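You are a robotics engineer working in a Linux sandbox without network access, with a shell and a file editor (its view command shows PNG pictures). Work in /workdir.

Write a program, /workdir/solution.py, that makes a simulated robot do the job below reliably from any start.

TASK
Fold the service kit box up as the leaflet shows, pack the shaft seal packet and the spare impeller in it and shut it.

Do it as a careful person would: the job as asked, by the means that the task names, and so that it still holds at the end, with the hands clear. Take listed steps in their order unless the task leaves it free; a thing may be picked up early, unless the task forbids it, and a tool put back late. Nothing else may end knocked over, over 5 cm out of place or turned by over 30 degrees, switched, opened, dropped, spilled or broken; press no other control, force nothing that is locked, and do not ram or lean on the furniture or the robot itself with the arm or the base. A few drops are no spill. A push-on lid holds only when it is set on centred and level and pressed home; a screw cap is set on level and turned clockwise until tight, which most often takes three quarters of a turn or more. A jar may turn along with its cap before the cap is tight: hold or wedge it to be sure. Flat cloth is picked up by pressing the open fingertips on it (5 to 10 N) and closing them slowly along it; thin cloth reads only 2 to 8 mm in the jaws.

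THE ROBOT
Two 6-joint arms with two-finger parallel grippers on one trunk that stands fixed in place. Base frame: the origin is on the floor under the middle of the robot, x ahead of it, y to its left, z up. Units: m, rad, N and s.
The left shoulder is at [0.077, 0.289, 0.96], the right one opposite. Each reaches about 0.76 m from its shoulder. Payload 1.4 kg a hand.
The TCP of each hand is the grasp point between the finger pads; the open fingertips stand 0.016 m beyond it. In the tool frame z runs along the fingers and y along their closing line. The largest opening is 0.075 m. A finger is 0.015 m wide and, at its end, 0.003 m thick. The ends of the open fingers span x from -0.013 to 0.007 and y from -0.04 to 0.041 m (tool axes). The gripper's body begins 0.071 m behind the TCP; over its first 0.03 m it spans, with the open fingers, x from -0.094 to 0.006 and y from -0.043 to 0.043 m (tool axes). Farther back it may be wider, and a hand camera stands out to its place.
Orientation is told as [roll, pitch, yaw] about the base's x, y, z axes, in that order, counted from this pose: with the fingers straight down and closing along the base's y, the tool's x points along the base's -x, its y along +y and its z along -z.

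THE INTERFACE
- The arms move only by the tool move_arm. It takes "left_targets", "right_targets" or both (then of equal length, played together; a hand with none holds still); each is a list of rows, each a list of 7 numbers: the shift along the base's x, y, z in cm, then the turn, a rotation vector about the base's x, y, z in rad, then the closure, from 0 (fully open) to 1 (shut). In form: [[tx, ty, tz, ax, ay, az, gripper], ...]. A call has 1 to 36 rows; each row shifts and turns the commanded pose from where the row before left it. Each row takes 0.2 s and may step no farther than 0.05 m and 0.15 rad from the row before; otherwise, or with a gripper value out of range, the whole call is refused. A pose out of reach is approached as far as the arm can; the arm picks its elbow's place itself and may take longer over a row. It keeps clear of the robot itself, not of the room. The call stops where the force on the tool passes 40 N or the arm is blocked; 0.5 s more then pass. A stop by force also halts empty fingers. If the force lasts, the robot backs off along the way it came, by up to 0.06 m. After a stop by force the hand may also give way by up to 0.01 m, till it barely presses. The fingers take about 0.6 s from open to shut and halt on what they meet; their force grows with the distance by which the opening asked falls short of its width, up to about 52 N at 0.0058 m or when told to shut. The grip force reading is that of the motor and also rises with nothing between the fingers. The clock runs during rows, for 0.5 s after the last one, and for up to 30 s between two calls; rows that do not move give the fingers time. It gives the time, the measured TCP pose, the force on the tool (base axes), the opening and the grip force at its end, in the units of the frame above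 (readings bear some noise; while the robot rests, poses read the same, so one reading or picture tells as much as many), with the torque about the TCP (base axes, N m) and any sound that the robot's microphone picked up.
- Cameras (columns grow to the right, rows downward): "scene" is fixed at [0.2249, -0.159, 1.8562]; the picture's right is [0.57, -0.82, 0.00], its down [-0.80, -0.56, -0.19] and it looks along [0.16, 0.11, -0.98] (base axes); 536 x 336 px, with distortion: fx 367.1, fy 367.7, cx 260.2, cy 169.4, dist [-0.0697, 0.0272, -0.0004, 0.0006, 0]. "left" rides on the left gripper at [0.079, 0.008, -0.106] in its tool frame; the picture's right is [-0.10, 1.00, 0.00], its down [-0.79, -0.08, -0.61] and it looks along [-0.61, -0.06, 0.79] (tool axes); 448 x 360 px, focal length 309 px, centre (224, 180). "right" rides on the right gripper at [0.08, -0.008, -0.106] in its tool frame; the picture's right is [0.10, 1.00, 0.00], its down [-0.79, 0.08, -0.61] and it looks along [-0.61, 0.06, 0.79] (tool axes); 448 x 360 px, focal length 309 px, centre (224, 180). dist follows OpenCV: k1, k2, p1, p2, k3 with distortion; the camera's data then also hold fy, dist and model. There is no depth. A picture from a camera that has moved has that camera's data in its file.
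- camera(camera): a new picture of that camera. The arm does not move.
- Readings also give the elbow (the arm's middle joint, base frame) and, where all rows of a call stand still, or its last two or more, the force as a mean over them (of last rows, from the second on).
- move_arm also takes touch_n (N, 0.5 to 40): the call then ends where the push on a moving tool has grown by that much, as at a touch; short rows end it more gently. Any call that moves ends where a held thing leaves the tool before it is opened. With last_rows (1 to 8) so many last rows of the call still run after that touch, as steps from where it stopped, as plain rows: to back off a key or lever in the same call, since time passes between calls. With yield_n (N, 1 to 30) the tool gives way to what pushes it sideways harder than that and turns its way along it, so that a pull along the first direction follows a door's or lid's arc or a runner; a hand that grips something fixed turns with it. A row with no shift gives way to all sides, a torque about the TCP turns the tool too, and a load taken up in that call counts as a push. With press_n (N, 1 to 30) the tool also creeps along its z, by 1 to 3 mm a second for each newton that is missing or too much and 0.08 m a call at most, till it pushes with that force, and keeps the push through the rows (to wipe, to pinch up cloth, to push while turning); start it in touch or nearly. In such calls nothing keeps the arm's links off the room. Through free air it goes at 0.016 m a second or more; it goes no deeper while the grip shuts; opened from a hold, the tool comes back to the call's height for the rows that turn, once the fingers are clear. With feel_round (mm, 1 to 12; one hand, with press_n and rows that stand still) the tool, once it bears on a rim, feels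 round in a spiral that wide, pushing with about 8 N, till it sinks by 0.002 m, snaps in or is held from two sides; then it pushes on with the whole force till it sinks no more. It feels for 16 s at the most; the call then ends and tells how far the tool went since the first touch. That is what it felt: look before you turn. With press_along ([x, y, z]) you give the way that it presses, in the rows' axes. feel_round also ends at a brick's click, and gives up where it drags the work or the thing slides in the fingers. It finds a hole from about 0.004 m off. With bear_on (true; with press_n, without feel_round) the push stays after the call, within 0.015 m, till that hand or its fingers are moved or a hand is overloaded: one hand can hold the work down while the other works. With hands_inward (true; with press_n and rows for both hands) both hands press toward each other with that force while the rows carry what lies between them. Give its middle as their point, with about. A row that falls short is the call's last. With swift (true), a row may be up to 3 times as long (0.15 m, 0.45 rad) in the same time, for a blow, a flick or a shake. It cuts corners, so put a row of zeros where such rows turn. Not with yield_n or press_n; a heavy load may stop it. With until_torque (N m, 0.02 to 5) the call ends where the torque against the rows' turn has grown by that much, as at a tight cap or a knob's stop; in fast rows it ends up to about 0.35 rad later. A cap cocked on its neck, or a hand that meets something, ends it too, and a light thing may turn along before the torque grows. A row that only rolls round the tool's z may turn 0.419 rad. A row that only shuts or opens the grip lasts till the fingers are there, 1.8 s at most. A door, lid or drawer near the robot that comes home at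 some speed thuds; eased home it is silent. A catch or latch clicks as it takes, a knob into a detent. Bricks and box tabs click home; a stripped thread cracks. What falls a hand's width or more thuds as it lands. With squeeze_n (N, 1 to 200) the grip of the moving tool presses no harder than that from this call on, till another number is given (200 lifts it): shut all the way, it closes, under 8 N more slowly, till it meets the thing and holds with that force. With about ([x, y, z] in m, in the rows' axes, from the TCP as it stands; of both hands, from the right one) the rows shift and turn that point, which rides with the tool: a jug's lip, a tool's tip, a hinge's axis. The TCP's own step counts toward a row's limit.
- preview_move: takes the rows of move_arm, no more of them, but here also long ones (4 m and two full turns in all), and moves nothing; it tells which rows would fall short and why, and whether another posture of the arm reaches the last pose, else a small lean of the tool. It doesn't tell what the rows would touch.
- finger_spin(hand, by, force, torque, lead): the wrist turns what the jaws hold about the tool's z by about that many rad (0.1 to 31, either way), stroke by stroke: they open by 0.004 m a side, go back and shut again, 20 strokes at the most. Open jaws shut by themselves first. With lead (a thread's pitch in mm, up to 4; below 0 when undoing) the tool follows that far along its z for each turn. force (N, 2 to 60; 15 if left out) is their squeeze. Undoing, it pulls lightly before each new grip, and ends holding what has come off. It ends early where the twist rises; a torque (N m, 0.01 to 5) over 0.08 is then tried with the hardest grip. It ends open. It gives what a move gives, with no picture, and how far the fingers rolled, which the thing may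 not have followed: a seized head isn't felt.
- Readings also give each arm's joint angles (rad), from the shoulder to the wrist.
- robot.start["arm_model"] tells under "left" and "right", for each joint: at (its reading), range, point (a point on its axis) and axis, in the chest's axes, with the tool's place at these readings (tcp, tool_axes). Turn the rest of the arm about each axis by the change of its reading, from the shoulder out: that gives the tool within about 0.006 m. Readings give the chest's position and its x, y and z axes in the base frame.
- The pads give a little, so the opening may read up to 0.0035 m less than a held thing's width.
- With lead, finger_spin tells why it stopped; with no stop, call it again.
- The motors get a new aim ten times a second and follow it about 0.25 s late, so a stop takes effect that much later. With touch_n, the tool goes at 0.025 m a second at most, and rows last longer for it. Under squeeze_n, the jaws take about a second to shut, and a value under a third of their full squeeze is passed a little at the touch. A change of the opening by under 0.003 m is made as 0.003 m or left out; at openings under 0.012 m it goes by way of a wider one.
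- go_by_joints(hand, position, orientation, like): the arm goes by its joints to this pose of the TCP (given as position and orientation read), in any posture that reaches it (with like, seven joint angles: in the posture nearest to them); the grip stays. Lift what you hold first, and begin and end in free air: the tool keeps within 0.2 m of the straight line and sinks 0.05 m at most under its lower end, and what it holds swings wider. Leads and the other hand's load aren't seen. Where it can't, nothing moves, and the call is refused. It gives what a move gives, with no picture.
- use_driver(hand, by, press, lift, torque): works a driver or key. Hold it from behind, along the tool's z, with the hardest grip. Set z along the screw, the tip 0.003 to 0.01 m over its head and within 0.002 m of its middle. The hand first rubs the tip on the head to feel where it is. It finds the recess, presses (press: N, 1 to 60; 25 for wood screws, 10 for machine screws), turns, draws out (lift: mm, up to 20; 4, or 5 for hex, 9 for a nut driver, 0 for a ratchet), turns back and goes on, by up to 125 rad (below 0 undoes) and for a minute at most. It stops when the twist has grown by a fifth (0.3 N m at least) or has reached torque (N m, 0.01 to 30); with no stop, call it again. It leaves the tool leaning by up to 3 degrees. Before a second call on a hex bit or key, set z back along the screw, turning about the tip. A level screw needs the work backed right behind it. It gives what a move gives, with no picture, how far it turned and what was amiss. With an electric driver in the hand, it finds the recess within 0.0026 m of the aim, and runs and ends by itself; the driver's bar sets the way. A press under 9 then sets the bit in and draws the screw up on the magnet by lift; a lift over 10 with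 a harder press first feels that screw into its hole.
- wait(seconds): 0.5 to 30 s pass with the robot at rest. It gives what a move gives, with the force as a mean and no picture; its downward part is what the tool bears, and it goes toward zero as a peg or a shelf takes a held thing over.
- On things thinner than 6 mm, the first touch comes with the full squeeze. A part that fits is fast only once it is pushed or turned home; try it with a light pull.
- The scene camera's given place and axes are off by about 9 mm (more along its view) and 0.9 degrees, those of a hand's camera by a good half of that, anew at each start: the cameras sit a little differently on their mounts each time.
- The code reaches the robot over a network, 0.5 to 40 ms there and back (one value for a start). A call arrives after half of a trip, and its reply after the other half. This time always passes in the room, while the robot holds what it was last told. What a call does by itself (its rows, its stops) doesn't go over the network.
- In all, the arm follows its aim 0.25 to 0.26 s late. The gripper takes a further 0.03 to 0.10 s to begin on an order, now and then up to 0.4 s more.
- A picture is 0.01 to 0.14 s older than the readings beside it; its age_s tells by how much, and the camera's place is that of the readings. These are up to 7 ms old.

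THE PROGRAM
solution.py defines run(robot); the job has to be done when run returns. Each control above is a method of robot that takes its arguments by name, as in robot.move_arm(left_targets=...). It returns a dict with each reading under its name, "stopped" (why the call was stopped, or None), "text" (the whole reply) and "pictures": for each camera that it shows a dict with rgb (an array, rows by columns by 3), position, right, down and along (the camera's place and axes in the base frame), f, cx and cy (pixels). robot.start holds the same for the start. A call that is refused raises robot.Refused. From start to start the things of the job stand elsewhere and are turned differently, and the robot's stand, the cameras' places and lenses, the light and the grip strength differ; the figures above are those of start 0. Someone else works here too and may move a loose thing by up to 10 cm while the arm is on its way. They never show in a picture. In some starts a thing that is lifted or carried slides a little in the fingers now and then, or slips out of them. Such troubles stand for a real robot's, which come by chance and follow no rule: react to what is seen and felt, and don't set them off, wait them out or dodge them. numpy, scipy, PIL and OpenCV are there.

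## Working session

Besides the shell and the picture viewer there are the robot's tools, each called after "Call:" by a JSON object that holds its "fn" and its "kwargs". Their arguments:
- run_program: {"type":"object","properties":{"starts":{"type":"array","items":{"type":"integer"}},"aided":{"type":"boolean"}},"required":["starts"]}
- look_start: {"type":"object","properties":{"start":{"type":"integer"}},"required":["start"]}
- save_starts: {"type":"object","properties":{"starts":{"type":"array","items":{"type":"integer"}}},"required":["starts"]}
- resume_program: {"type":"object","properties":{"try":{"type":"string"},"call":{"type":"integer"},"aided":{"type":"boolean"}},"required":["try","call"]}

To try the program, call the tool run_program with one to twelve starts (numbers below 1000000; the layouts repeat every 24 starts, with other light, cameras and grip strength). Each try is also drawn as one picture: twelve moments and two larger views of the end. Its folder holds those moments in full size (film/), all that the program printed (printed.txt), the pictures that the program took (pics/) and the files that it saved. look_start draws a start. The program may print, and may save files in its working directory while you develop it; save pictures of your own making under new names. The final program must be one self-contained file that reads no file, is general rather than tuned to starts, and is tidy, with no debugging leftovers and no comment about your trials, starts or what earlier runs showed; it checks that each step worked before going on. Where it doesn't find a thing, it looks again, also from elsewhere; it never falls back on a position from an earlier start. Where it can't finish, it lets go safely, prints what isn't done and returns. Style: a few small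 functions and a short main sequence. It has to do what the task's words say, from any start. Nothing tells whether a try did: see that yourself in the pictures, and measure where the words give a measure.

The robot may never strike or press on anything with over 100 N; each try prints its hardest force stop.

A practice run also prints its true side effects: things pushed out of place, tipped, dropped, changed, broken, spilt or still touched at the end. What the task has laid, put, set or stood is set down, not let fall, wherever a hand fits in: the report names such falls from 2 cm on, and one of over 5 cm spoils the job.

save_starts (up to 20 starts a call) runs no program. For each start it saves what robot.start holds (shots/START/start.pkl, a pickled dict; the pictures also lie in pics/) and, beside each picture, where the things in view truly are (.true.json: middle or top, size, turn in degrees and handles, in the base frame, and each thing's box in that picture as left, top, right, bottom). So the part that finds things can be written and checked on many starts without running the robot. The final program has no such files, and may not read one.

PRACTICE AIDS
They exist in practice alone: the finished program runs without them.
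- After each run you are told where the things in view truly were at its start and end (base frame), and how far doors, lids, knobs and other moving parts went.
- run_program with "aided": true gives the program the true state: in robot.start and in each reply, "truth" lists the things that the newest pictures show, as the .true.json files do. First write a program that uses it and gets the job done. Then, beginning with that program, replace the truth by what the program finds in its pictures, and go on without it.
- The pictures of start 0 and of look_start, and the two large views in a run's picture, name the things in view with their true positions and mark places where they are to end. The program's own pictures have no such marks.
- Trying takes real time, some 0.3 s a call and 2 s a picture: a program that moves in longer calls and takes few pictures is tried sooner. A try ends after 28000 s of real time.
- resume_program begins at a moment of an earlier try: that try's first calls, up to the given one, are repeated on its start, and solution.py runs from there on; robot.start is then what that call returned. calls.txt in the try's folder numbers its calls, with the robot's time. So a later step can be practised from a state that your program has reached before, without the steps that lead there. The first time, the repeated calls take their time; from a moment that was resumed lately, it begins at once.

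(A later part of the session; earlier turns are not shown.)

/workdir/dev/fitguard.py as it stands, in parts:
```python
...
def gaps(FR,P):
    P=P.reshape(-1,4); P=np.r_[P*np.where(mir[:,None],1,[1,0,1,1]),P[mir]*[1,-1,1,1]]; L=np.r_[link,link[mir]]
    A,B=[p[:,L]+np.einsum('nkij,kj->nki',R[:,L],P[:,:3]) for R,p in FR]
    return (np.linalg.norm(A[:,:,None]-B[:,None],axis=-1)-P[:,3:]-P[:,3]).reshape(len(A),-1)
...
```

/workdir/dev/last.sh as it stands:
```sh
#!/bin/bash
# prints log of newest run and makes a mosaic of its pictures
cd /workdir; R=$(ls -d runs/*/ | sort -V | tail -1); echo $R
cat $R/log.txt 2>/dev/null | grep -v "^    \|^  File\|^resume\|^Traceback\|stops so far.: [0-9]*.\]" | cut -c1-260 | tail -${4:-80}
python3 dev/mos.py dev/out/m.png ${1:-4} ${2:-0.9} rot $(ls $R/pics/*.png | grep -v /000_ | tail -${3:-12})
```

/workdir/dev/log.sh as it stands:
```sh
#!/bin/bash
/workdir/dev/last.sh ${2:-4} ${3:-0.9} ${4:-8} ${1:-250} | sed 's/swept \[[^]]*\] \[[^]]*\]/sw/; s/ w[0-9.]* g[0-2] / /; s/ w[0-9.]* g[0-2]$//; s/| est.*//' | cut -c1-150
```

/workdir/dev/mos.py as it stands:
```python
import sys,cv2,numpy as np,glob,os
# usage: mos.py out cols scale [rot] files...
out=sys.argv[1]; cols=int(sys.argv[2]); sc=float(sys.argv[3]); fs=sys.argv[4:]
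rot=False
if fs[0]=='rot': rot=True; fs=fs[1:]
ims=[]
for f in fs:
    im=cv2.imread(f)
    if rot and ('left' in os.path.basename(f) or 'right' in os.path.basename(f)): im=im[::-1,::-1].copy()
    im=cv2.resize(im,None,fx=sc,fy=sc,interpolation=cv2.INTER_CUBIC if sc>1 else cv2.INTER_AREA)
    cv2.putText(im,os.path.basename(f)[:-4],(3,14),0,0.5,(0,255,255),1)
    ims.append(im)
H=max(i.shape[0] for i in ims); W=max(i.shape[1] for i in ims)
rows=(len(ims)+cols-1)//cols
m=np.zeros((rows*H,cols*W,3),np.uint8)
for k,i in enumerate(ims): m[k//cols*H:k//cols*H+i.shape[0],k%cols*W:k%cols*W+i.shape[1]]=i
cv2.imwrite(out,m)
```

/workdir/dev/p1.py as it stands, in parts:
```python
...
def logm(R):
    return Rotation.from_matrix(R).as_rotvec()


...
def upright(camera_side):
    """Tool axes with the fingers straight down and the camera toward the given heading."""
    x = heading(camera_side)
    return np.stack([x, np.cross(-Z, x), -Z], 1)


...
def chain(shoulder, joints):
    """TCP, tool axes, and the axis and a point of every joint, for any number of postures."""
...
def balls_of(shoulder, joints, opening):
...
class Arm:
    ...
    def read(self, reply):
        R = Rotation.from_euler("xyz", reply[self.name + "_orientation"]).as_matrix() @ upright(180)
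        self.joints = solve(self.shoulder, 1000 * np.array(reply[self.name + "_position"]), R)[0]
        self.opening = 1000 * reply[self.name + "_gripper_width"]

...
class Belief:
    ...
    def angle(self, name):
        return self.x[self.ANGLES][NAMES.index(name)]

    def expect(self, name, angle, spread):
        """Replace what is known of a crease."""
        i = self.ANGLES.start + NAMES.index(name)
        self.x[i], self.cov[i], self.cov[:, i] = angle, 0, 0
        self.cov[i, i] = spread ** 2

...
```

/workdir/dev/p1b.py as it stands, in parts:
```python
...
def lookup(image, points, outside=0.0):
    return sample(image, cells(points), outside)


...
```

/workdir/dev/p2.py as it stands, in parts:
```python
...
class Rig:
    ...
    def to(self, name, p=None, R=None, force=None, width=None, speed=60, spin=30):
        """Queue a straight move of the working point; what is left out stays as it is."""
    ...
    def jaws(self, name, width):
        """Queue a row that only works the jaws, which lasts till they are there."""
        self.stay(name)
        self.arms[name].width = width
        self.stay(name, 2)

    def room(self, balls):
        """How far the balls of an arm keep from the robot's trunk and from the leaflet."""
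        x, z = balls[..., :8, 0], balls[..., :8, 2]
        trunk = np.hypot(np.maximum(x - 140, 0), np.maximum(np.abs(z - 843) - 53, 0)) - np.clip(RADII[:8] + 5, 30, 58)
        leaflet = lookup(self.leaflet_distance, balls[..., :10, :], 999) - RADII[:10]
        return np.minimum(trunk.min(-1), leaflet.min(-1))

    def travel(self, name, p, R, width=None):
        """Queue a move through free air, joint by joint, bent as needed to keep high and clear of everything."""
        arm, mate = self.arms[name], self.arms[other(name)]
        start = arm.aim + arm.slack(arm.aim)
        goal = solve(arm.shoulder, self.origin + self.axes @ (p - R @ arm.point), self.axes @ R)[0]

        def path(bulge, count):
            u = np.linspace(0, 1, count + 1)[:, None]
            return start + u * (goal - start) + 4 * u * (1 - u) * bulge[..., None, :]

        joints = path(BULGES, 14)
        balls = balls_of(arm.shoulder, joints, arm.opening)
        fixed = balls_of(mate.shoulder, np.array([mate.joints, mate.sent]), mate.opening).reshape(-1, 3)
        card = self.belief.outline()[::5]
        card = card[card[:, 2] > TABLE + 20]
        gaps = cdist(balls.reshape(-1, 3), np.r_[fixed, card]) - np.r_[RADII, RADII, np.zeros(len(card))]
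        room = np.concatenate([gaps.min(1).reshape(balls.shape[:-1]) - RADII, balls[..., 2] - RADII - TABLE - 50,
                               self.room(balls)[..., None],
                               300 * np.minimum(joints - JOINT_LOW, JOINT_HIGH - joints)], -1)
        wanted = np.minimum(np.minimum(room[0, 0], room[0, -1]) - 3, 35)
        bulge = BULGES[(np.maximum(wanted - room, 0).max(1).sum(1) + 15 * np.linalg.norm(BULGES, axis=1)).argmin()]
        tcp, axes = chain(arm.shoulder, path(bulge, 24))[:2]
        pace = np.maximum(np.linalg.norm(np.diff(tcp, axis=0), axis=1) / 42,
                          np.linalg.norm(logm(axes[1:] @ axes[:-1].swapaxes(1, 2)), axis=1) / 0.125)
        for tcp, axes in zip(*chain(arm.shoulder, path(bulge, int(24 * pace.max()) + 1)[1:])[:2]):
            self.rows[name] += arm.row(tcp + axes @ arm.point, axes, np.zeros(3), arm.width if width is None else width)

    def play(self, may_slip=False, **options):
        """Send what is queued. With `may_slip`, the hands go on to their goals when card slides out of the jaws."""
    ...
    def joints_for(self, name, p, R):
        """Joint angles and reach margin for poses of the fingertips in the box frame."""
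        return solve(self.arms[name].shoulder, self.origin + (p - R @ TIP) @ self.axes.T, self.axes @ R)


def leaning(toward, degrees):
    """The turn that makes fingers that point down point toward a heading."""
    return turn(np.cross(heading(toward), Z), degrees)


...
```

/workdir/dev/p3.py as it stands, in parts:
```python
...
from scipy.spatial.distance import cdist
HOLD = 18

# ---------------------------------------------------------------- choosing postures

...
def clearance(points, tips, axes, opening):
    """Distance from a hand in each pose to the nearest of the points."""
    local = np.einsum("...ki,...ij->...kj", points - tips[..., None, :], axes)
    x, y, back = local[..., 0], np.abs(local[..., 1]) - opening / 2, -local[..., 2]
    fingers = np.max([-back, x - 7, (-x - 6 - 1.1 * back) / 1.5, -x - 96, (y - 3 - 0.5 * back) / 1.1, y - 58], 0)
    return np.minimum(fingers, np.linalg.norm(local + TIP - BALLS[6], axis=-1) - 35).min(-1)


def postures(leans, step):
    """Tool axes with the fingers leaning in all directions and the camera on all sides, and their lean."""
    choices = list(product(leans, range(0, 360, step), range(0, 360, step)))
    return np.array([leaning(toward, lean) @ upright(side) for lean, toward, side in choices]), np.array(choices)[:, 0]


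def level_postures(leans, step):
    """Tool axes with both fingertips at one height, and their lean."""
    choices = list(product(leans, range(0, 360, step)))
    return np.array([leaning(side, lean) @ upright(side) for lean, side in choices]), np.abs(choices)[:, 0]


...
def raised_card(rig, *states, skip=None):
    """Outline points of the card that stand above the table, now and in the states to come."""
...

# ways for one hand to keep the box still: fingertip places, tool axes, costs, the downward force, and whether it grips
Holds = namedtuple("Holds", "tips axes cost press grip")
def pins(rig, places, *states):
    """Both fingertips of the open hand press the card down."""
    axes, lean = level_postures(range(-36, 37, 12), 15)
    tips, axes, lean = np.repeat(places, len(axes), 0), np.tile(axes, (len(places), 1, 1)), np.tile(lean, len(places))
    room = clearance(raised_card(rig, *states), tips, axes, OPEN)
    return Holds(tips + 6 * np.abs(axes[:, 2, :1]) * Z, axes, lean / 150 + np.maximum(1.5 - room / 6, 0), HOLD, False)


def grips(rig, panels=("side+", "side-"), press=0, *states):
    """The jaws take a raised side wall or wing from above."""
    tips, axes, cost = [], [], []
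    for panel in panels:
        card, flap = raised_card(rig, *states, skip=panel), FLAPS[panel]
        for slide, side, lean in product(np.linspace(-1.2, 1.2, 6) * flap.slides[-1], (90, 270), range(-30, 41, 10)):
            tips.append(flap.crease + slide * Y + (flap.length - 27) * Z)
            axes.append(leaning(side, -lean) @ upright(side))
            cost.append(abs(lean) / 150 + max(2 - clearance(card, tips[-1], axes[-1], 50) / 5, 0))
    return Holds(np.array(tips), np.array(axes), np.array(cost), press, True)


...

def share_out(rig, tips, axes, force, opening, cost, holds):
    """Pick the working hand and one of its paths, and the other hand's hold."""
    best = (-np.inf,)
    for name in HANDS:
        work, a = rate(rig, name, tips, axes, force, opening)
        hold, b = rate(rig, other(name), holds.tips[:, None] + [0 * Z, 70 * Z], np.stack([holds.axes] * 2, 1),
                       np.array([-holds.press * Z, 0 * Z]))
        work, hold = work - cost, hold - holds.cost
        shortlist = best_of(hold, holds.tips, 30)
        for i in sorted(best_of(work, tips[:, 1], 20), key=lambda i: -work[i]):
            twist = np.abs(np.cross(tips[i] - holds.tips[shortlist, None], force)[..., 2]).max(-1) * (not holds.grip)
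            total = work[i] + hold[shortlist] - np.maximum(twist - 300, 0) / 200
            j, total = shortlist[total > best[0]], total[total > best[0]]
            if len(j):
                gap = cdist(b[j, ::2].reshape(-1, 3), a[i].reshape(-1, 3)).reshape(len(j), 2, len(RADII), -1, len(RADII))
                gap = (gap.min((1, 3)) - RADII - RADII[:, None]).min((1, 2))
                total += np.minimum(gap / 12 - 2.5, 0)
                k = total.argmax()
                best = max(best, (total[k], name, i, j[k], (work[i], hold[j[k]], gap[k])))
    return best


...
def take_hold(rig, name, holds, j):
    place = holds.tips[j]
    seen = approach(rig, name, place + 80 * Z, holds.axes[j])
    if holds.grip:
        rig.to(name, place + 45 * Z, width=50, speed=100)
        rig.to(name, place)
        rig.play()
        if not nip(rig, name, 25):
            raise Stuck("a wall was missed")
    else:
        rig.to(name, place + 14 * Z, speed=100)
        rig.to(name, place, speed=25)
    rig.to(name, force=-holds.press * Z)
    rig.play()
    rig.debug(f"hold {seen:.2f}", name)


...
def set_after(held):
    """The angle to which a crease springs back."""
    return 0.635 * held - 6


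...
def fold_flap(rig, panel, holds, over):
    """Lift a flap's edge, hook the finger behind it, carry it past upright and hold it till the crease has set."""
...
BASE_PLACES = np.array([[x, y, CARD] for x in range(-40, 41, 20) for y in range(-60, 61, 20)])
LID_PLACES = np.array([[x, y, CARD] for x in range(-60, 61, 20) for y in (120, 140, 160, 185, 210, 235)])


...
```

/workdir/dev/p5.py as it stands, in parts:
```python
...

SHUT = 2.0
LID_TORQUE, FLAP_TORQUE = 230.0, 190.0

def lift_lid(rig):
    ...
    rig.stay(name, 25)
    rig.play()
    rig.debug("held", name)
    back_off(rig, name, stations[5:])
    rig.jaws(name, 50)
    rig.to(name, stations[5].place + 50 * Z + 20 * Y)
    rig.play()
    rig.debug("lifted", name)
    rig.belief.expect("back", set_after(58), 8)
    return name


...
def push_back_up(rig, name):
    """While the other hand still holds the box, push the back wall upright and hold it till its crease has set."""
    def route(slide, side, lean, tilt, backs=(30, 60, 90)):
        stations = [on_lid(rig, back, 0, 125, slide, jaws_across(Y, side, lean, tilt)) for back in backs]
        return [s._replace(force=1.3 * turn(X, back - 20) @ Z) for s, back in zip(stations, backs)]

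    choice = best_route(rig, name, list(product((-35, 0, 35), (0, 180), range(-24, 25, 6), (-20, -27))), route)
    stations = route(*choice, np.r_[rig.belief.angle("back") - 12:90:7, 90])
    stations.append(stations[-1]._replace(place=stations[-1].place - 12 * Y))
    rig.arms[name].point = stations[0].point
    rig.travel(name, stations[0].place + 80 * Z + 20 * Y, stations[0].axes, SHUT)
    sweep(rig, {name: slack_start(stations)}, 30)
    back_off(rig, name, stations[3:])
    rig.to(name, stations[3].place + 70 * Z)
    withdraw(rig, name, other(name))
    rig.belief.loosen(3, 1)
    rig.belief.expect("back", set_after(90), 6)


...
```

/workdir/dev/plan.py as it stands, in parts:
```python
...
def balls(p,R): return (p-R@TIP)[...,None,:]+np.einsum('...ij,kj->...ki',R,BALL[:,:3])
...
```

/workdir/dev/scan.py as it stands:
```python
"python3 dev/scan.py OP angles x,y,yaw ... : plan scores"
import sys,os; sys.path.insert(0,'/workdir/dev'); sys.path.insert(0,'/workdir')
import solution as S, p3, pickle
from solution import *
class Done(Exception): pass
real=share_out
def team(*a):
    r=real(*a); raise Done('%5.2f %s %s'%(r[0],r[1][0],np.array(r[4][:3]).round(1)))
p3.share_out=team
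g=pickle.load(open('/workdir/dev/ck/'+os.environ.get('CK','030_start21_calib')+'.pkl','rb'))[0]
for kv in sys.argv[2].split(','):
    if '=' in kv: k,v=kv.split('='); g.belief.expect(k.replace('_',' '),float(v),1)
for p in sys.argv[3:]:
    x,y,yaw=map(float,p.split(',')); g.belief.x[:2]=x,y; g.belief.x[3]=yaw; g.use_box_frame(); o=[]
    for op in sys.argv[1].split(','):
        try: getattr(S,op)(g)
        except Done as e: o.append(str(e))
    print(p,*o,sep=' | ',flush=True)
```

```bash
cd /workdir; cat > solution.py <<'E'
import sys; sys.path.insert(0,'/workdir/dev')
from p5 import *
import pickle
def run(robot):
    g=Rig(robot); rng=np.random.default_rng(1); out=[]
    g.origin=vec(0,0,TABLE); g.belief.x[:2]=900,0
    L,R=g.arms['left'],g.arms['right']
    g.travel('left',vec(330,620,190),leaning(45,15)@upright(225),width=OPEN); g.play()
    g.travel('right',vec(400,-200,170),leaning(0,15)@upright(180),width=OPEN); g.play()
    for m in range(900):
        while 1:
            q=vec(rng.uniform(100,300),rng.uniform(-420,300),rng.uniform(-90,150)); B=leaning(rng.uniform(0,360),rng.uniform(0,45))@upright(rng.uniform(0,360))
            goal,mg=g.joints_for('right',q,B); q2=q+vec(170,0,30); mid,m2=g.joints_for('right',q2,B)
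            if mg>0.05 and m2>0.05: break
        path=np.r_[[R.sent,(R.sent+mid)/2],mid+np.linspace(0,1,35)[:,None]*(goal-mid)]
        t,X_=chain(R.shoulder,path)[:2]
        rows=[[*map(float,(t[i+1]-t[i])/10),*map(float,logm(X_[i+1]@X_[i].T)),0.0] for i in range(36)]
        try: txt=robot.preview_move(right_targets=rows)['text']
        except robot.Refused as e: txt='REF '+str(e)
        out.append((L.shoulder,R.shoulder,L.sent,path,txt))
    pickle.dump(out,open('guard.pkl','wb'))
E
```

```text
(no output)
```

Call:
{"fn": "run_program", "kwargs": {"starts": [21], "aided": true}}

```text
start 21: the program ran to its end; ended at 20 s after 902 calls; force stops 0; side effects: none; picture: runs/102_start21/film.png
truly, at the start (base frame, m): service kit box middle [0.501, 0.055, 0.741], turned 19.0 degrees; shaft seal packet middle [0.767, -0.179, 0.749], turned -83.0 degrees; service kit box inside top [0.5, 0.056, 0.743], turned 19.0 degrees; spare impeller middle [0.632, -0.221, 0.748], turned -42.0 degrees; service kit box lid flap middle [0.407, 0.334, 0.741], turned to 0.0 degrees (shut 90.0, open 0.0); service kit box left front ear middle [0.426, -0.079, 0.741], turned to -0.0 degrees (shut 90.0, open 0.0); service kit box lid middle [0.436, 0.245, 0.741], turned to 0.0 degrees (shut 90.0, open 0.0); service kit box left side middle [0.393, 0.018, 0.741], turned to -0.0 degrees (shut 90.0, open 0.0); service kit box left lid wing middle [0.339, 0.216, 0.741], turned to 0.0 degrees (shut 90.0, open 0.0); service kit box right lid wing middle [0.532, 0.281, 0.741], turned to 0.0 degrees (shut 90.0, open 0.0); service kit box inner wall middle [0.552, -0.1, 0.741], turned to -0.0 degrees (shut 90.0, open 0.0); service kit box wall top middle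 [0.543, -0.072, 0.741], turned to -0.0 degrees (shut 90.0, open 0.0); service kit box front wall middle [0.534, -0.043, 0.741], turned to -0.0 degrees (shut 90.0, open 0.0); service kit box left back ear middle [0.361, 0.116, 0.741], turned to 0.0 degrees (shut 90.0, open 0.0); service kit box back wall middle [0.468, 0.152, 0.741], turned to -0.0 degrees (shut 90.0, open 0.0); service kit box right back ear middle [0.575, 0.188, 0.741], turned to 0.0 degrees (shut 90.0, open 0.0)
truly, at the end (base frame, m): service kit box middle [0.501, 0.055, 0.741], turned 19.0 degrees; shaft seal packet middle [0.767, -0.179, 0.749], turned -83.0 degrees; service kit box inside top [0.5, 0.056, 0.743], turned 19.0 degrees; spare impeller middle [0.632, -0.221, 0.748], turned -42.0 degrees; service kit box left front ear middle [0.426, -0.079, 0.741], turned to -0.0 degrees (shut 90.0, open 0.0); service kit box inner wall middle [0.552, -0.1, 0.741], turned to -0.0 degrees (shut 90.0, open 0.0); service kit box wall top middle [0.543, -0.072, 0.741], turned to -0.0 degrees (shut 90.0, open 0.0); service kit box front wall middle [0.534, -0.043, 0.741], turned to -0.0 degrees (shut 90.0, open 0.0); service kit box left side middle [0.393, 0.018, 0.741], turned to -0.0 degrees (shut 90.0, open 0.0); service kit box right front ear middle [0.64, -0.007, 0.741], turned to -0.0 degrees (shut 90.0, open 0.0); service kit box left back ear middle [0.361, 0.116, 0.741], turned to 0.0 degrees (shut 90.0, open 0.0); service kit box lid flap middle [0.407, 0.334, 0.741], turned to 0.0 degrees (shut 90.0, open 0.0); service kit box right side middle [0.608, 0.091, 0.741], turned to -0.0 degrees (shut 90.0, open 0.0); service kit box back wall middle [0.468, 0.152, 0.741], turned to -0.0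 degrees (shut 90.0, open 0.0); service kit box lid middle [0.436, 0.245, 0.741], turned to 0.0 degrees (shut 90.0, open 0.0)
truly, parts that move: service kit box lid flap turns from 90 (shut) to 0 (open) degrees: 0 at the start, 0 to 0 on the way, 0 at the end; service kit box left front ear turns from 90 (shut) to 0 (open) degrees: -0 at the start, -0 to -0 on the way, -0 at the end; service kit box lid turns from 90 (shut) to 0 (open) degrees: 0 at the start, 0 to 0 on the way, 0 at the end; service kit box left side turns from 90 (shut) to 0 (open) degrees: -0 at the start, -0 to -0 on the way, -0 at the end; service kit box left lid wing turns from 90 (shut) to 0 (open) degrees: 0 at the start, 0 to 0 on the way, 0 at the end; service kit box right lid wing turns from 90 (shut) to 0 (open) degrees: 0 at the start, 0 to 0 on the way, 0 at the end; service kit box inner wall turns from 90 (shut) to 0 (open) degrees: -0 at the start, -0 to -0 on the way, -0 at the end; service kit box wall top turns from 90 (shut) to 0 (open) degrees: -0 at the start, -0 to -0 on the way, -0 at the end
```

```bash
cd /workdir; cp dev/sol_lid.py solution.py; cat > dev/fitbody.py <<'E'
import sys; sys.path.insert(0,'/workdir/dev')
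from p5 import *
import pickle,collections
from scipy.optimize import least_squares
np.set_printoptions(precision=0,suppress=True,linewidth=200)
o=pickle.load(open('runs/102_start21/guard.pkl','rb'))
edge=[];free=[];C=collections.Counter()
for ls,rs,lj,path,t in o:
    m=re.search(r'fall short: row (\d+).*?\(row \d+: ([^;]*);',t); C[m[2] if m else t[:30]]+=1
    if m and int(m[1])>3 and 'body' in m[2]: edge.append((path[int(m[1])]+path[int(m[1])-1])/2); free+=list(path[2:max(int(m[1])-4,2):4])
    elif 'every' in t: free+=list(path[4::4])
print(C)
E_,F=balls_of(rs,np.array(edge),75),balls_of(rs,np.array(free),75)
class G: leaflet_distance=Rig.leaflet_distance
for B in (E_,F): print(len(B),np.percentile(Rig.room(G,B),[0,1,5,25,50,75,95,99,100]))
r=Rig.room(G,E_)
for i in np.argsort(-r)[:14]: print(r[i].round(),E_[i,[0,4,6,8,9,11]].ravel())
E
python3 dev/fitbody.py
```

```text
Counter({"the arm would meet the robot's body": 565, 'every row is in reach': 334, 'the arm would meet the other arm': 1})
556 [-53. -30. -30.  -6.   2.  12.  31.  44.  60.]
5731 [-38. -30.   1.  45.  82. 125. 187. 222. 255.]
60.0 [ 327. -213.  666.  288. -241.  764.  174. -176.  699.  280. -189.  865.  198. -231.  885.  328. -166. 1106.]
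49.0 [ 309.  221.  671.  245.  222.  760.  348.  125.  793.  233.  210.  877.  203.  122.  876.  164.    5. 1109.]
47.0 [ 217. -231.  856.  257. -223.  957.  130. -290.  976.  290. -184. 1059.  219. -219. 1110.   43. -308. 1285.]
46.0 [ 292.  204.  668.  249.  219.  767.  310.   87.  775.  231.  219.  882.  201.  130.  889.  159.    2. 1116.]
45.0 [ 215. -207.  861.  262. -216.  959.  130. -273.  980.  302. -187. 1063.  232. -220. 1115.   51. -304. 1288.]
44.0 [ 290.   49.  678.  250.   59.  779.  300.  -78.  775.  233.   51.  894.  192.  -33.  894.  190.  -37. 1158.]
43.0 [ 227. -306.  883.  257. -364.  969.  115. -343.  991.  300. -401. 1069.  231. -372. 1124.   39. -291. 1288.]
43.0 [ 267.  -50.  648.  252.   -5.  747.  257. -148.  774.  245.   30.  856.  202.  -47.  890.  204.  -42. 1154.]
41.0 [ 227. -263.  839.  274. -307.  926.  135. -289.  967.  336. -308. 1022.  266. -306. 1085.   98. -301. 1288.]
40.0 [ 239. -207.  862.  266. -270.  947.  124. -246.  966.  309. -276. 1054.  228. -284. 1100.   37. -302. 1282.]
39.0 [ 209. -234.  898.  258. -254.  993.  120. -293. 1017.  306. -238. 1096.  232. -257. 1149.   12. -312. 1285.]
37.0 [ 236. -125.  749.  236.  -61.  837.  310. -179.  880.  280.  -12.  935.  237.  -68.  995.  182. -141. 1243.]
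37.0 [ 283.  176.  662.  267.  130.  760.  133.  138.  703.  229.  185.  853.  200.  104.  891.  163.   -3. 1129.]
37.0 [ 220. -249.  831.  263. -218.  926.  132. -268.  963.  297. -149. 1010.  241. -185. 1075.  108. -270. 1287.]
```

```bash
cd /workdir; cat >> dev/fitbody.py <<'E'
print('---')
def room(B,P,arg=False):
    r=RADII[:10]+P[5:15]; x,y,z=np.moveaxis(B[:,:10],-1,0)
    dx,dz=x-P[0],np.abs(z-P[1])-P[2]
    a=np.hypot(np.maximum(dx,0),np.maximum(dz,0))+np.minimum(np.maximum(dx,dz),0)-r
    b=np.linalg.norm(B[:,:10]-vec(60,-300,P[3]),axis=-1)-r-P[4]
    d=np.c_[a,b]
    return d.argmin(1) if arg else d.min(1)
P0=np.r_[140,843,53,960,60,np.zeros(10)]
def res(P): e=room(E_,P); return np.r_[np.where(e>0,1.5*e,e),np.minimum(room(F,P),0),(P-P0)*0.3]
P=least_squares(res,P0).x; print(P)
for B in (E_,F): print(len(B),np.percentile(room(B,P),[0,1,5,25,50,75,95,99,100]))
print(collections.Counter(room(E_,P,True).tolist()))
r=room(E_,P)
for i in np.argsort(-r)[:8]: print(r[i].round(),E_[i,[0,4,6,8,9,11]].ravel())
E
python3 dev/fitbody.py | sed -n '/---/,$p'
```

```text
---
[165. 832.  30. 968.  68.  -2.  -1.   0.  -1.   1.  -3. -10.  -3.   3. -11.]
556 [-76. -22. -13.  -5.  -1.   3.  10.  14.  27.]
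5731 [-49.   1.  16.  44.  78. 122. 182. 216. 253.]
Counter({6: 134, 2: 122, 4: 79, 0: 65, 3: 43, 1: 40, 16: 25, 5: 16, 9: 13, 7: 8, 12: 5, 13: 4, 14: 1, 8: 1})
27.0 [ 117. -156.  900.   45. -103.  963.  161. -119. 1049.   11.  -27. 1045.   21.  -85. 1118.   56. -279. 1293.]
19.0 [ 270. -137.  660.  292.  -87.  755.  155. -135.  771.  293.   13.  807.  263.  -27.  886.  242.  -56. 1148.]
16.0 [ 244.   67.  812.  233.  148.  884.  318.   51.  953.  256.  225.  969.  236.  170. 1041.  153.  -51. 1161.]
16.0 [ 236. -125.  749.  236.  -61.  837.  310. -179.  880.  280.  -12.  935.  237.  -68.  995.  182. -141. 1243.]
15.0 [ 279. -338.  728.  236. -388.  816.  339. -300.  872.  321. -447.  877.  285. -427.  961.  253. -409. 1223.]
15.0 [ 267. -338.  776.  242. -407.  857.  331. -310.  920.  331. -473.  899.  311. -460.  989.  236. -413. 1238.]
14.0 [ 249.  -52.  810.  229.   17.  891.  311.  -86.  953.  250.   78.  989.  218.   14. 1049.  145. -131. 1257.]
13.0 [ 211. -123.  723.  241. -105.  826.  312. -227.  791.  318. -107.  914.  258. -153.  969.  227. -176. 1230.]
```

```bash
cd /workdir; python3 - <<'E'
p=open('dev/p2.py').read()
old=p[p.index("        x, z = balls[..., :8, 0]"):p.index("    def travel")]
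new='''        x, y, z = np.moveaxis(balls[..., :10, :], -1, 0)
        trunk = np.hypot(np.maximum(x - 165, 0), np.maximum(np.abs(z - 832) - 30, 0))
        shoulder = np.sqrt((x - 60) ** 2 + (np.abs(y) - 300) ** 2 + (z - 968) ** 2) - 68
        leaflet = lookup(self.leaflet_distance, balls[..., :10, :], 999)
        return (np.min([trunk, shoulder, leaflet], 0) - RADII[:10]).min(-1)

'''
p=p.replace(old,new); open('dev/p2.py','w').write(p)
E
python3 dev/dry.py 095_start21_wing1 wing2 back shut | uniq -c | head -30; cat dev/scan2.py
```

```text
      1 right [-0.4  0.3 31.5] (-18, 180, -18, -28) hold [ 82.  236.6  18.5] [-0.  -1.7 -9.8] [-0.  -9.8  1.7]
      1 look 1
      1   GAP 3
      1 == wing2 0.7
      1 left [  0.6   0.1 152.1] (35, 180, -12) hold [-86.5  -9.6  26.5] [ 0.   6.4 -7.7] [-0.  -7.7 -6.4]
      1 look 1
      1 left 0.91 (0, 180, 0, -27)
      1 == back 0.8
      1 left 0.9 (0, 180, 0, -27)
      1 right 0.99 (0, 0, 0, -30)
      2 look 1
      1 == shut 0.6
"CK=.. python3 dev/scan2.py ops angles Yref xs ys yaws : grid of plan scores; (x,y) is the place of box point (0,Yref)"
import sys,os; os.environ['OMP_NUM_THREADS']=os.environ['OPENBLAS_NUM_THREADS']='1'
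sys.path.insert(0,'/workdir/dev'); sys.path.insert(0,'/workdir')
import solution as S, p3, pickle, multiprocessing as mp
from solution import *
class Done(Exception): pass
real=share_out
def team(*a):
    r=real(*a); raise Done(r[0])
p3.share_out=team
g=pickle.load(open('/workdir/dev/ck/'+os.environ.get('CK','030_start21_calib')+'.pkl','rb'))[0]; g.belief.x[2]=740
for kv in sys.argv[2].split(','):
    if '=' in kv: k,v=kv.split('='); g.belief.expect(k.replace('_',' '),float(v),1)
ref=float(sys.argv[3]); xs,ys,yaws=([float(v) for v in a.split(',')] for a in sys.argv[4:7])
def f(a):
    x,y,yaw=a; g.belief.x[:2]=(vec(x,y,0)-ref*heading(yaw+90))[:2]; g.belief.x[3]=yaw; g.use_box_frame(); o=[]
    for op in sys.argv[1].split(','):
        try: getattr(S,op)(g)
        except Done as e: o.append('%3d'%max(round(e.args[0]*10),-9))
    return ''.join(o)
with mp.Pool(2) as P:
    print('x yaw | y=',*ys)
    for yaw in yaws:
        for x in xs: print(int(x),int(yaw),*P.map(f,[(x,y,yaw) for y in ys]),sep=' |',flush=True)
```

```bash
cd /workdir; cat >> solution.py <<'E'
def wing2p(g): fold_flap(g,'wing-',pins(g,LID_PLACES,{'wing-':152}),152)
def wing1g(g): fold_flap(g,'wing+',grips(g,('wing-',),10),152)
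E
export CK=095_start21_wing1; time python3 dev/scan2.py wing2,wing2p x 200 360,420,480 -40,40,120,200 -20,10,40,70
```

```text
x yaw | y= -40.0 40.0 120.0 200.0
360 |-20 |  3 -1 |  8  2 |  9  6 |  5  6
420 |-20 |  4  1 |  6  3 |  4  5 | -9  6
480 |-20 |  1  2 |  0  4 | -9  5 | -9  6
360 |10 | 16 -9 | 12 -9 | 16 -9 | 14 -9
420 |10 | 14 -9 | 15 -9 | 16 -9 | 14  0
480 |10 | 16 -9 |  8 -9 | 16 -9 | -1 -9
360 |40 | 18 -9 | 17 -9 | 17 -9 | 16 -9
420 |40 | 18 -9 | 18 -9 | 17 -9 | 17 -9
480 |40 | 18 -9 | 18 -9 | 17 -9 | -9 -9
360 |70 | 18 -9 | 20 -9 | 20 -9 | 20 -9
420 |70 | 19 -9 | 19 -9 | 18 -9 | 18 -9
480 |70 | 19 -9 | 19 -9 | 18 -9 | 14 -9
real	1m23.454s
user	2m20.387s
sys	0m12.892s
```

```bash
cd /workdir; sed -i 's/^def run(robot).*/def move4(g): slide_box(g,(455,-30),22,grips(g))\ndef run(robot): staged(robot,Rig,[ear4,maps,pack1,pack2,flap,wing1,move4,wing2,back])/' solution.py; python3 dev/dry.py 095_start21_wing1 move4 wing2 back shut | uniq -c | head -30
```

```text
      1 slide left 0.9678599401814433 [-86.5  28.8  26.5]
      1 look 1
      1 == move4 0.2
      1 right [ 0.9  0.2 31.3] (-18, 180, -18, -28) hold [ 82.  236.6  18.5] [-0.  -1.7 -9.8] [-0.  -9.8  1.7]
      1 look 1
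      1   GAP 1
      1 == wing2 0.5
      1 left [  0.6   0.1 122.6] (0, 180, -18) hold [-86.5  -9.6  26.5] [ 0.   6.4 -7.7] [-0.  -7.7 -6.4]
      1 look 1
      1 left 0.91 (0, 180, 0, -27)
      1 == back 0.7
      1 left 0.91 (0, 180, 0, -27)
      1 right 0.96 (0, 0, 6, -30)
      2 look 1
      1 == shut 0.5
```

Call:
{"fn": "resume_program", "kwargs": {"try": "095_start21", "call": 404, "aided": true}}

```text
start 21: the program ran to its end; ended at 1038 s after 108 calls; force stops 0; side effects: none; picture: runs/103_start21/film.png
truly, at the start (base frame, m): service kit box middle [0.501, 0.055, 0.741], turned 19.0 degrees; shaft seal packet middle [0.767, -0.179, 0.749], turned -83.0 degrees; service kit box inside top [0.5, 0.056, 0.743], turned 19.0 degrees; spare impeller middle [0.632, -0.221, 0.748], turned -42.0 degrees; service kit box lid flap middle [0.407, 0.334, 0.741], turned to 0.0 degrees (shut 90.0, open 0.0); service kit box left front ear middle [0.426, -0.079, 0.741], turned to -0.0 degrees (shut 90.0, open 0.0); service kit box lid middle [0.436, 0.245, 0.741], turned to 0.0 degrees (shut 90.0, open 0.0); service kit box left side middle [0.393, 0.018, 0.741], turned to -0.0 degrees (shut 90.0, open 0.0); service kit box left lid wing middle [0.339, 0.216, 0.741], turned to 0.0 degrees (shut 90.0, open 0.0); service kit box right lid wing middle [0.532, 0.281, 0.741], turned to 0.0 degrees (shut 90.0, open 0.0); service kit box inner wall middle [0.552, -0.1, 0.741], turned to -0.0 degrees (shut 90.0, open 0.0); service kit box wall top middle [0.543, -0.072, 0.741], turned to -0.0 degrees (shut 90.0, open 0.0); service kit box front wall middle [0.534, -0.043, 0.741], turned to -0.0 degrees (shut 90.0, open 0.0);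 service kit box left back ear middle [0.361, 0.116, 0.741], turned to 0.0 degrees (shut 90.0, open 0.0); service kit box back wall middle [0.468, 0.152, 0.741], turned to -0.0 degrees (shut 90.0, open 0.0); service kit box right back ear middle [0.575, 0.188, 0.741], turned to 0.0 degrees (shut 90.0, open 0.0)
truly, at the end (base frame, m): service kit box middle [0.468, -0.019, 0.741], turned 23.0 degrees; shaft seal packet middle [0.49, -0.004, 0.752], turned -158.0 degrees; service kit box inside top [0.468, -0.017, 0.743], turned 23.0 degrees; spare impeller middle [0.425, -0.031, 0.751], turned -24.0 degrees; service kit box lid flap middle [0.374, 0.2, 0.874], turned to 5.6 degrees (shut 90.0, open 0.0); service kit box lid middle [0.398, 0.144, 0.804], turned to 37.3 degrees (shut 90.0, open 0.0); service kit box left lid wing middle [0.304, 0.105, 0.806], turned to 0.5 degrees (shut 90.0, open 0.0); service kit box right lid wing middle [0.478, 0.165, 0.82], turned to 91.5 degrees (shut 90.0, open 0.0); service kit box left side middle [0.389, -0.053, 0.768], turned to 90.7 degrees (shut 90.0, open 0.0); service kit box wall top middle [0.497, -0.086, 0.795], turned to 84.9 degrees (shut 90.0, open 0.0); service kit box front wall middle [0.499, -0.089, 0.768], turned to 89.5 degrees (shut 90.0, open 0.0); service kit box back wall middle [0.428, 0.076, 0.746], turned to 10.2 degrees (shut 90.0, open 0.0); service kit box inner wall middle [0.496, -0.083, 0.769], turned to 94.3 degrees (shut 90.0, open 0.0); service kit box left back ear middle [0.387, 0.027, 0.768], turned to 88.5 degrees (shut 90.0, open 0.0); service kit box right back ear middle [0.492, 0.073, 0.769], turned to 86.7 degrees (shut 90.0, open 0.0); service kit box right side middle [0.548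, 0.016, 0.768], turned to 88.9 degrees (shut 90.0, open 0.0)
truly, parts that move: service kit box lid flap turns from 90 (shut) to 0 (open) degrees: 0 at the start, -45.5 to 64.6 on the way, 5.6 at the end; service kit box left front ear turns from 90 (shut) to 0 (open) degrees: -0 at the start, -0 to 89.6 on the way, 89.6 at the end; service kit box lid turns from 90 (shut) to 0 (open) degrees: 0 at the start, -4 to 87.3 on the way, 37.3 at the end; service kit box left side turns from 90 (shut) to 0 (open) degrees: -0 at the start, -0 to 90.7 on the way, 90.7 at the end; service kit box left lid wing turns from 90 (shut) to 0 (open) degrees: 0 at the start, 0 to 6.4 on the way, 0.5 at the end; service kit box right lid wing turns from 90 (shut) to 0 (open) degrees: 0 at the start, 0 to 96.7 on the way, 91.5 at the end; service kit box inner wall turns from 90 (shut) to 0 (open) degrees: -0 at the start, -0 to 94.3 on the way, 94.3 at the end; service kit box wall top turns from 90 (shut) to 0 (open) degrees: -0 at the start, -0 to 85 on the way, 84.9 at the end
```

```bash
cd /workdir; dev/log.sh 60
```

```text
runs/103_start21/
slide left 0.9678599401814433 [-86.5  28.8  26.5]
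408 nipped l:-87,30,22 P-0,0,0 w2.3 g29 box[388 -33 741] 20 t0 fl=56 fe-=90 s-=89 w+=96 in=94 tp=85 fr=90 be-=89 be+=86 s+=89 fe+=90
409 hold 0.00 l:-87,30,22 P0,0,0 w2.3 g28
410 slid l:-25,13,23 P0,0,0 w2.3 g29 box[452 -25 743] 22 t1
look 0.0
415 == move4 box[452 -25 741] 22 t0 fl=56 fe-=90 s-=89 w+=96 in=94 tp=85 fr=90 be-=89 be+=86 s+=89 fe+=90 
right [ 0.9  0.2 31.3] (-18, 180, -18, -28) hold [ 82.  236.6  18.5] [-0.  -1.7 -9.8] [-0.  -9.8  1.7]
419 nipped l:79,236,15 P-0,1,1 w2.3 g33 w+=90
420 hold 0.65 l:78,237,13 P-0,1,-8 w2.2 g33
look 0.69
423 at edge r:-123,193,3 P6,1,-5
426 lifted r:-111,187,27 P8,1,-1 box[469 -22 749] 24 t5 w-=6 w+=97
427 released r:-139,196,7 P0,1,-2 box[468 -22 742] 24 t0 w-=0 w+=92
443 held r:-54,200,29 P0,-0,-0
471 held r:-61,182,3 P7,1,-17
476 == wing2 box[468 -22 741] 24 t0 fl=54 fe-=90 s-=89 w+=91 in=94 tp=85 fr=90 be-=88 be+=86 s+=89 fe+=90 
left [ 0.6  0.7 96.8] (0, 180, -18) hold [-86.5 -28.8  26.5] [ 0.   3.4 -9.4] [-0.  -9.4 -3.4]
480 nipped r:-88,-29,24 P-0,0,0 w2.3 g26 box[471 -22 741] 23 t0 s-=90
481 hold 0.87 r:-89,-29,23 P-0,0,-7 w2.3 g27
look 0.81
485 nipped l:3,279,21 P-1,1,1 w2.3 g20 fl=65
488 held l:2,174,188 P-1,-1,1 w2.5 g20 fl=44 ld=12 bk=48
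490 lifted l:-2,258,183 P0,0,1 fl=54 ld=-0 bk=18
left 0.91 (0, 180, 0, -27)
507 held l:-1,67,179 P0,-2,-1 w2.3 g26 box[476 -36 741] 22 t0 fl=-46 ld=86 bk=23 be+=105
512 == back box[468 -19 741] 23 t0 fl=6 fe-=90 ld=37 s-=91 w+=92 in=94 tp=85 fr=90 be-=88 bk=10 be+=87 s+=89 fe+=90 
```

```bash
cd /workdir; ls runs/103_start21/pics | tr '\n' ' '; cat dev/last.sh; dev/last.sh 5 0.7 15 1
```

```text
469_left.json 469_left.png 476_left.json 476_left.png 480_left.json 480_left.png 485_right.json 485_right.png 490_right.json 490_right.png 507_right.json 507_right.png 535_right.json 535_right.png 540_scene.json 540_scene.png 543_right.json 543_right.png 548_left.json 548_left.png 553_left.json 553_left.png 555_left.json 555_left.png 573_left.json 573_left.png 577_scene.json 577_scene.png #!/bin/bash
# prints log of newest run and makes a mosaic of its pictures
cd /workdir; R=$(ls -d runs/*/ | sort -V | tail -1); echo $R
cat $R/log.txt 2>/dev/null | grep -v "^    \|^  File\|^resume\|^Traceback\|stops so far.: [0-9]*.\]" | cut -c1-260 | tail -${4:-80}
python3 dev/mos.py dev/out/m.png ${1:-4} ${2:-0.9} rot $(ls $R/pics/*.png | grep -v /000_ | tail -${3:-12})
runs/103_start21/
512 == back box[468 -19 741] 23 t0 fl=6 fe-=90 ld=37 s-=91 w+=92 in=94 tp=85 fr=90 be-=88 bk=10 be+=87 s+=89 fe+=90 | est[468.7 -30.3 744.7  22.7] s-=91 s+=89 fe-=90 fe+=90 be-=88 be+=86 fr=90 tp=85 in=94 bk=10 ld=37 fl=6 w+=91
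```

View /workdir/dev/out/m.png

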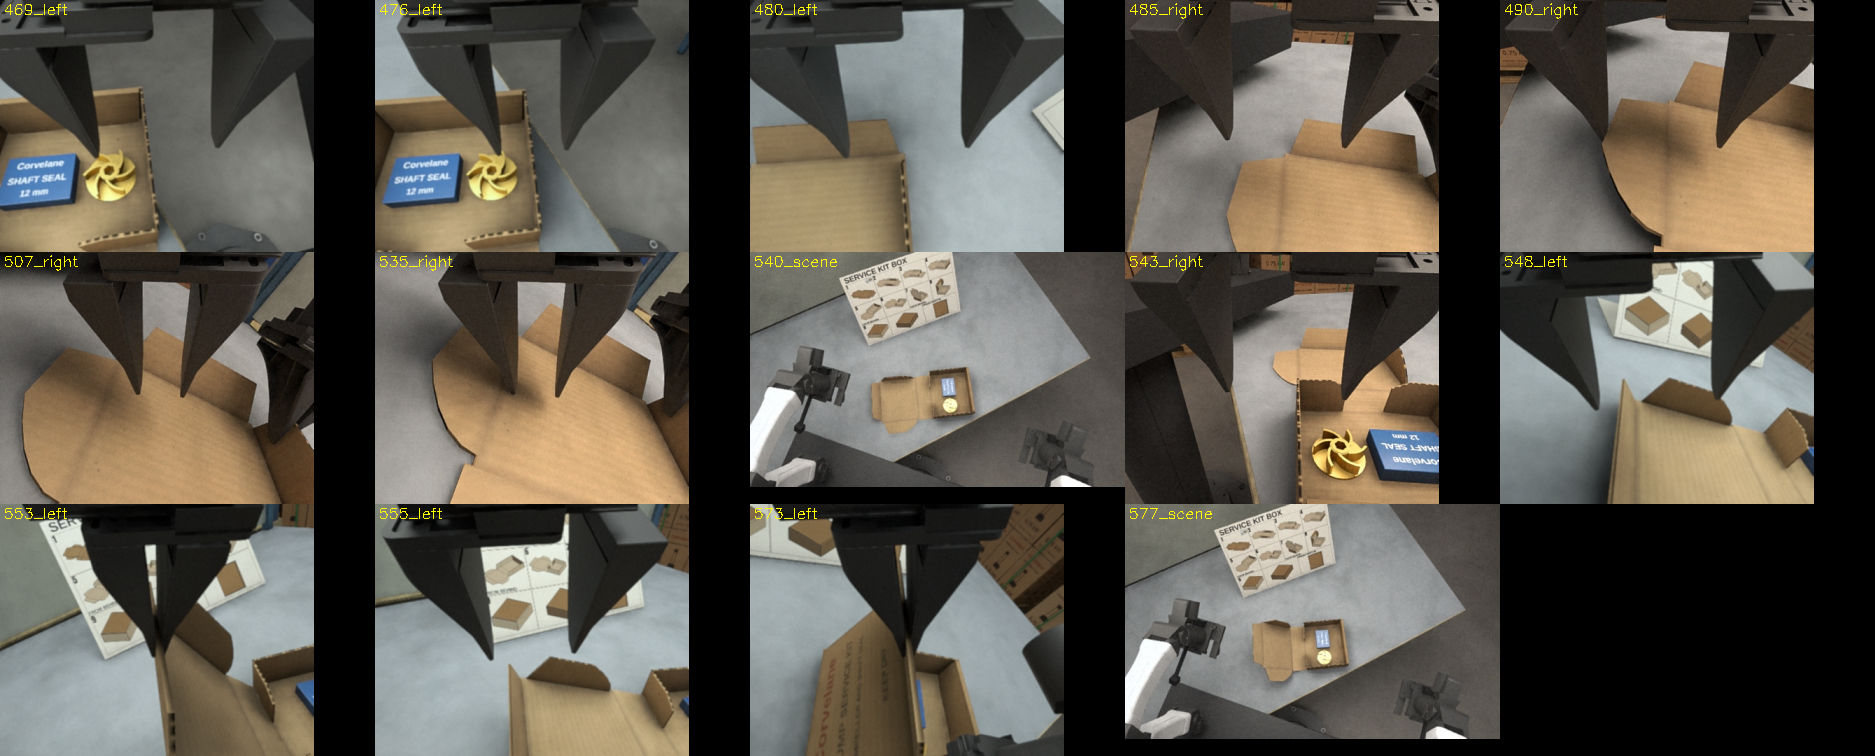

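```bash
cd /workdir; python3 - <<'E'
p=open('dev/p3.py').read()
old=p[p.index("# ways for one hand"):p.index("def grips(")]
new='''# ways for one hand to keep the box still: fingertip places, tool axes, costs, the downward force, and the jaws' opening
Holds = namedtuple("Holds", "tips axes cost press opening")


def pins(rig, places, *states, opening=OPEN):
    """The fingertips press the card down: apart, they keep it from turning too; shut, they need less room."""
    axes, lean = level_postures(range(-36, 37, 12), 15) if opening == OPEN else postures((10, 22, 34), 30)
    tips, axes, lean = np.repeat(places, len(axes), 0), np.tile(axes, (len(places), 1, 1)), np.tile(lean, len(places))
    room = clearance(raised_card(rig, *states), tips, axes, opening)
    return Holds(tips + 6 * np.abs(axes[:, 2, :1]) * Z, axes, lean / 150 + np.maximum(1.5 - room / 6, 0), HOLD, opening)


'''
p=p.replace(old,new)
p=p.replace("np.array(cost), press, True)","np.array(cost), press, 0)")
p=p.replace("np.array([-holds.press * Z, 0 * Z]))","np.array([-holds.press * Z, 0 * Z]), vec(holds.opening, OPEN))")
p=p.replace('''[..., 2]).max(-1) * (not holds.grip)
            total = work[i] + hold[shortlist] - np.maximum(twist - 300, 0) / 200''','''[..., 2]).max(-1) * (holds.opening > 0)
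            total = work[i] + hold[shortlist] - np.maximum(twist - 75 - 3 * holds.opening, 0) / 200''')
p=p.replace("    if holds.grip:","    if holds.opening == 0:").replace("        rig.to(name, place + 14 * Z, speed=100)\n        rig.to(name, place, speed=25)\n    rig.to(name, force=-holds","        rig.jaws(name, holds.opening)\n        rig.to(name, place + 14 * Z, speed=100)\n        rig.to(name, place, speed=25)\n    rig.to(name, force=-holds")
p=p.replace("HOLD = 18\n","HOLD = 18\nSHUT = 1.0\n")
p=p.replace("for y in (120, 140, 160, 185, 210, 235)])","for y in (120, 140, 160, 185, 210, 235)])\nWING_HOLDS = np.array([[x, y, CARD] for x in (-10, 10, 30) for y in (197, 215, 233)])")
open('dev/p3.py','w').write(p)
p=open('dev/p5.py').read()
p=p.replace("SHUT = 2.0\n","")
p=p.replace("    rig.travel(name, stations[0].place + 80 * Z + 20 * Y, stations[0].axes, SHUT)\n","    rig.travel(name, stations[0].place + 90 * Z + 40 * Y, stations[0].axes, SHUT)\n    rig.to(name, stations[0].place + 30 * Y)\n")
p=p.replace("rig.belief.expect(\"back\", set_after(58), 8)","rig.belief.expect(\"back\", 20, 8)")
p=p.replace("np.r_[rig.belief.angle(\"back\") - 12:90:7, 90]","np.r_[rig.belief.angle(\"back\") - 2:90:7, 90]")
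open('dev/p5.py','w').write(p)
E
sed -i "s/^def wing2(g).*/def wing2(g): fold_flap(g,'wing-',pins(g,WING_HOLDS,{'wing-':138},opening=SHUT),152); trueang(g)/" solution.py
export CK=095_start21_wing1; time python3 dev/scan2.py wing2 x 200 360,420,480 -40,40,120,200 -20,10,40,70
```

```text
x yaw | y= -40.0 40.0 120.0 200.0
360 |-20 | -9 | -9 | -4 |  5
420 |-20 | -9 | -9 |  5 |  5
480 |-20 | -9 |  6 |  7 | -2
360 |10 | -9 | -9 | -9 | -9
420 |10 | -9 | -9 | -9 |  2
480 |10 | -9 | -9 | -9 | -9
360 |40 | -9 | -7 |  1 | -2
420 |40 | -9 | -9 | -9 | -9
480 |40 | -6 | -9 | -9 | -9
360 |70 |  0 |  3 |  5 |  6
420 |70 | -9 |  1 | -5 |  4
480 |70 | -5 | -9 | -8 | -1
real	0m26.165s
user	0m44.256s
sys	0m4.156s
```

```bash
cd /workdir; export CK=095_start21_wing1; python3 dev/scan.py wing2 x 455,-30,22 500,-30,40 550,40,70 560,100,80 500,0,0 400,-120,-10 400,-80,-20;  python3 dev/scan.py wing2 wing+=0 455,-30,22 500,-30,40 550,40,70 560,100,80 500,0,0 400,-120,-10 400,-80,-20; python3 dev/scan.py wing2p wing+=0 455,-30,22 500,-30,40 550,40,70 560,100,80 500,0,0 400,-120,-10 400,-80,-20
```

```text
455,-30,22 | -1.74 l [0.9 0.7 3. ]
500,-30,40 |  0.17 r [1.  0.9 9.6]
550,40,70 |  0.35 r [ 1.   0.9 15.7]
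560,100,80 |  0.42 r [ 1.   0.9 16.8]
500,0,0 | -2.47 l [ 0.9 -2.2 28.1]
400,-120,-10 |  0.51 l [ 0.9  0.7 31. ]
400,-80,-20 |  0.65 l [ 0.9  0.6 24.2]
455,-30,22 | -0.44 r [-0.6  0.9 20.5]
500,-30,40 |  0.82 r [ 0.8  0.9 19.8]
550,40,70 |  0.37 r [ 1.   0.9 15.7]
560,100,80 |  0.43 r [ 1.   0.9 16.8]
500,0,0 | -2.47 l [ 0.9 -2.2 28.1]
400,-120,-10 |  0.85 l [ 1.   0.7 24.4]
400,-80,-20 |  1.18 l [ 1.   0.7 28.3]
455,-30,22 |  0.33 r [-0.5  0.9 34.4]
500,-30,40 |  1.95 r [ 1.1  0.9 30.7]
550,40,70 |  1.99 r [ 1.2  0.8 31.4]
560,100,80 |  2.00 r [ 1.2  0.8 32.2]
500,0,0 | -2.59 l [ 0.9 -1.3 13.2]
400,-120,-10 |  1.48 l [ 0.9  0.6 29.7]
400,-80,-20 |  0.83 l [ 1.   0.7 28.7]
```

```bash
cd /workdir; python3 - <<'E'
p=open('dev/p3.py').read()
old=p[p.index("                gap = cdist(b[j, ::2]"):p.index("                k = total.argmax()")]
new='''                gap = np.minimum(*(gaps(b[j, 2 * k], half) for k, half in enumerate(np.split(a[i], 2))))
                total += np.minimum(gap / 10 - 2.3, 0)
'''
p=p.replace(old,new)
p=p.replace('''def share_out(''','''def gaps(postures, path):
    """For each posture of one arm, the least distance from it to the other arm along a path."""
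    distance = cdist(postures.reshape(-1, 3), path.reshape(-1, 3)).reshape(len(postures), len(RADII), -1, len(RADII))
    return (distance.min(2) - RADII - RADII[:, None]).min((1, 2))


def share_out(''')
open('dev/p3.py','w').write(p)
E
cat >> solution.py <<'E'
def wing1s(g): fold_flap(g,'wing+',pins(g,WING_HOLDS*[-1,1,1],{'wing+':138},opening=SHUT),152)
def wing2p(g): fold_flap(g,'wing-',pins(g,LID_PLACES,{'wing-':138}),152)
E
export CK=095_start21_wing1; python3 dev/scan2.py wing2 x 200 340,400,460 -40,40,120,200 -20,0,20,40,60,80 > /tmp/1;  python3 dev/scan2.py wing1s wing+=0,wing-=92 200 340,400,460 -40,40,120,200 -20,0,20,40,60,80 > /tmp/2; paste /tmp/1 /tmp/2
```

```text
x yaw | y= -40.0 40.0 120.0 200.0	x yaw | y= -40.0 40.0 120.0 200.0
340 |-20 | -9 | -8 | 11 | 13	340 |-20 | -5 |  3 | 15 | 14
400 |-20 | -9 |  4 | 12 | 13	400 |-20 | -9 | -9 |  8 | 12
460 |-20 | -6 | 15 | 13 | 11	460 |-20 | -9 | -9 | -9 | -9
340 |0 | -9 | -9 |  4 |  8	340 |0 | -2 | -3 |  3 |  9
400 |0 | -9 | -9 | 13 | 14	400 |0 | -9 | -7 |  8 |  8
460 |0 | -9 | -9 | 15 |  9	460 |0 | -9 | -9 |  9 | -1
340 |20 | -9 | -9 | -9 | -9	340 |20 | 18 | 17 | 15 | 14
400 |20 | -9 | -9 | -9 | -9	400 |20 | -9 |  8 | 17 | 15
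460 |20 |  1 | -5 | -9 | -9	460 |20 | -9 | -8 |  7 | 14
340 |40 | -9 | -9 | -9 | -9	340 |40 |  1 |  3 | 20 | 19
400 |40 | -9 | -6 | -3 | -9	400 |40 | -8 |  3 | 17 | 16
460 |40 | -3 | -6 | -9 | -9	460 |40 | -1 | -5 | 13 |  5
340 |60 | -4 | -7 | -3 |  3	340 |60 |  1 | -9 | 11 | 19
400 |60 | -1 | -1 |  6 | 12	400 |60 |  1 |  1 | 12 | 19
460 |60 | -2 | -6 | -5 | -9	460 |60 | 13 | 13 | 14 | 12
340 |80 |  2 |  7 | 10 | 11	340 |80 | -9 | -9 | 12 | 14
400 |80 |  9 |  7 |  2 | 13	400 |80 | 13 | 13 | 12 | 18
460 |80 |  4 | 12 |  7 |  5	460 |80 | 13 | 12 | 15 | 15
```

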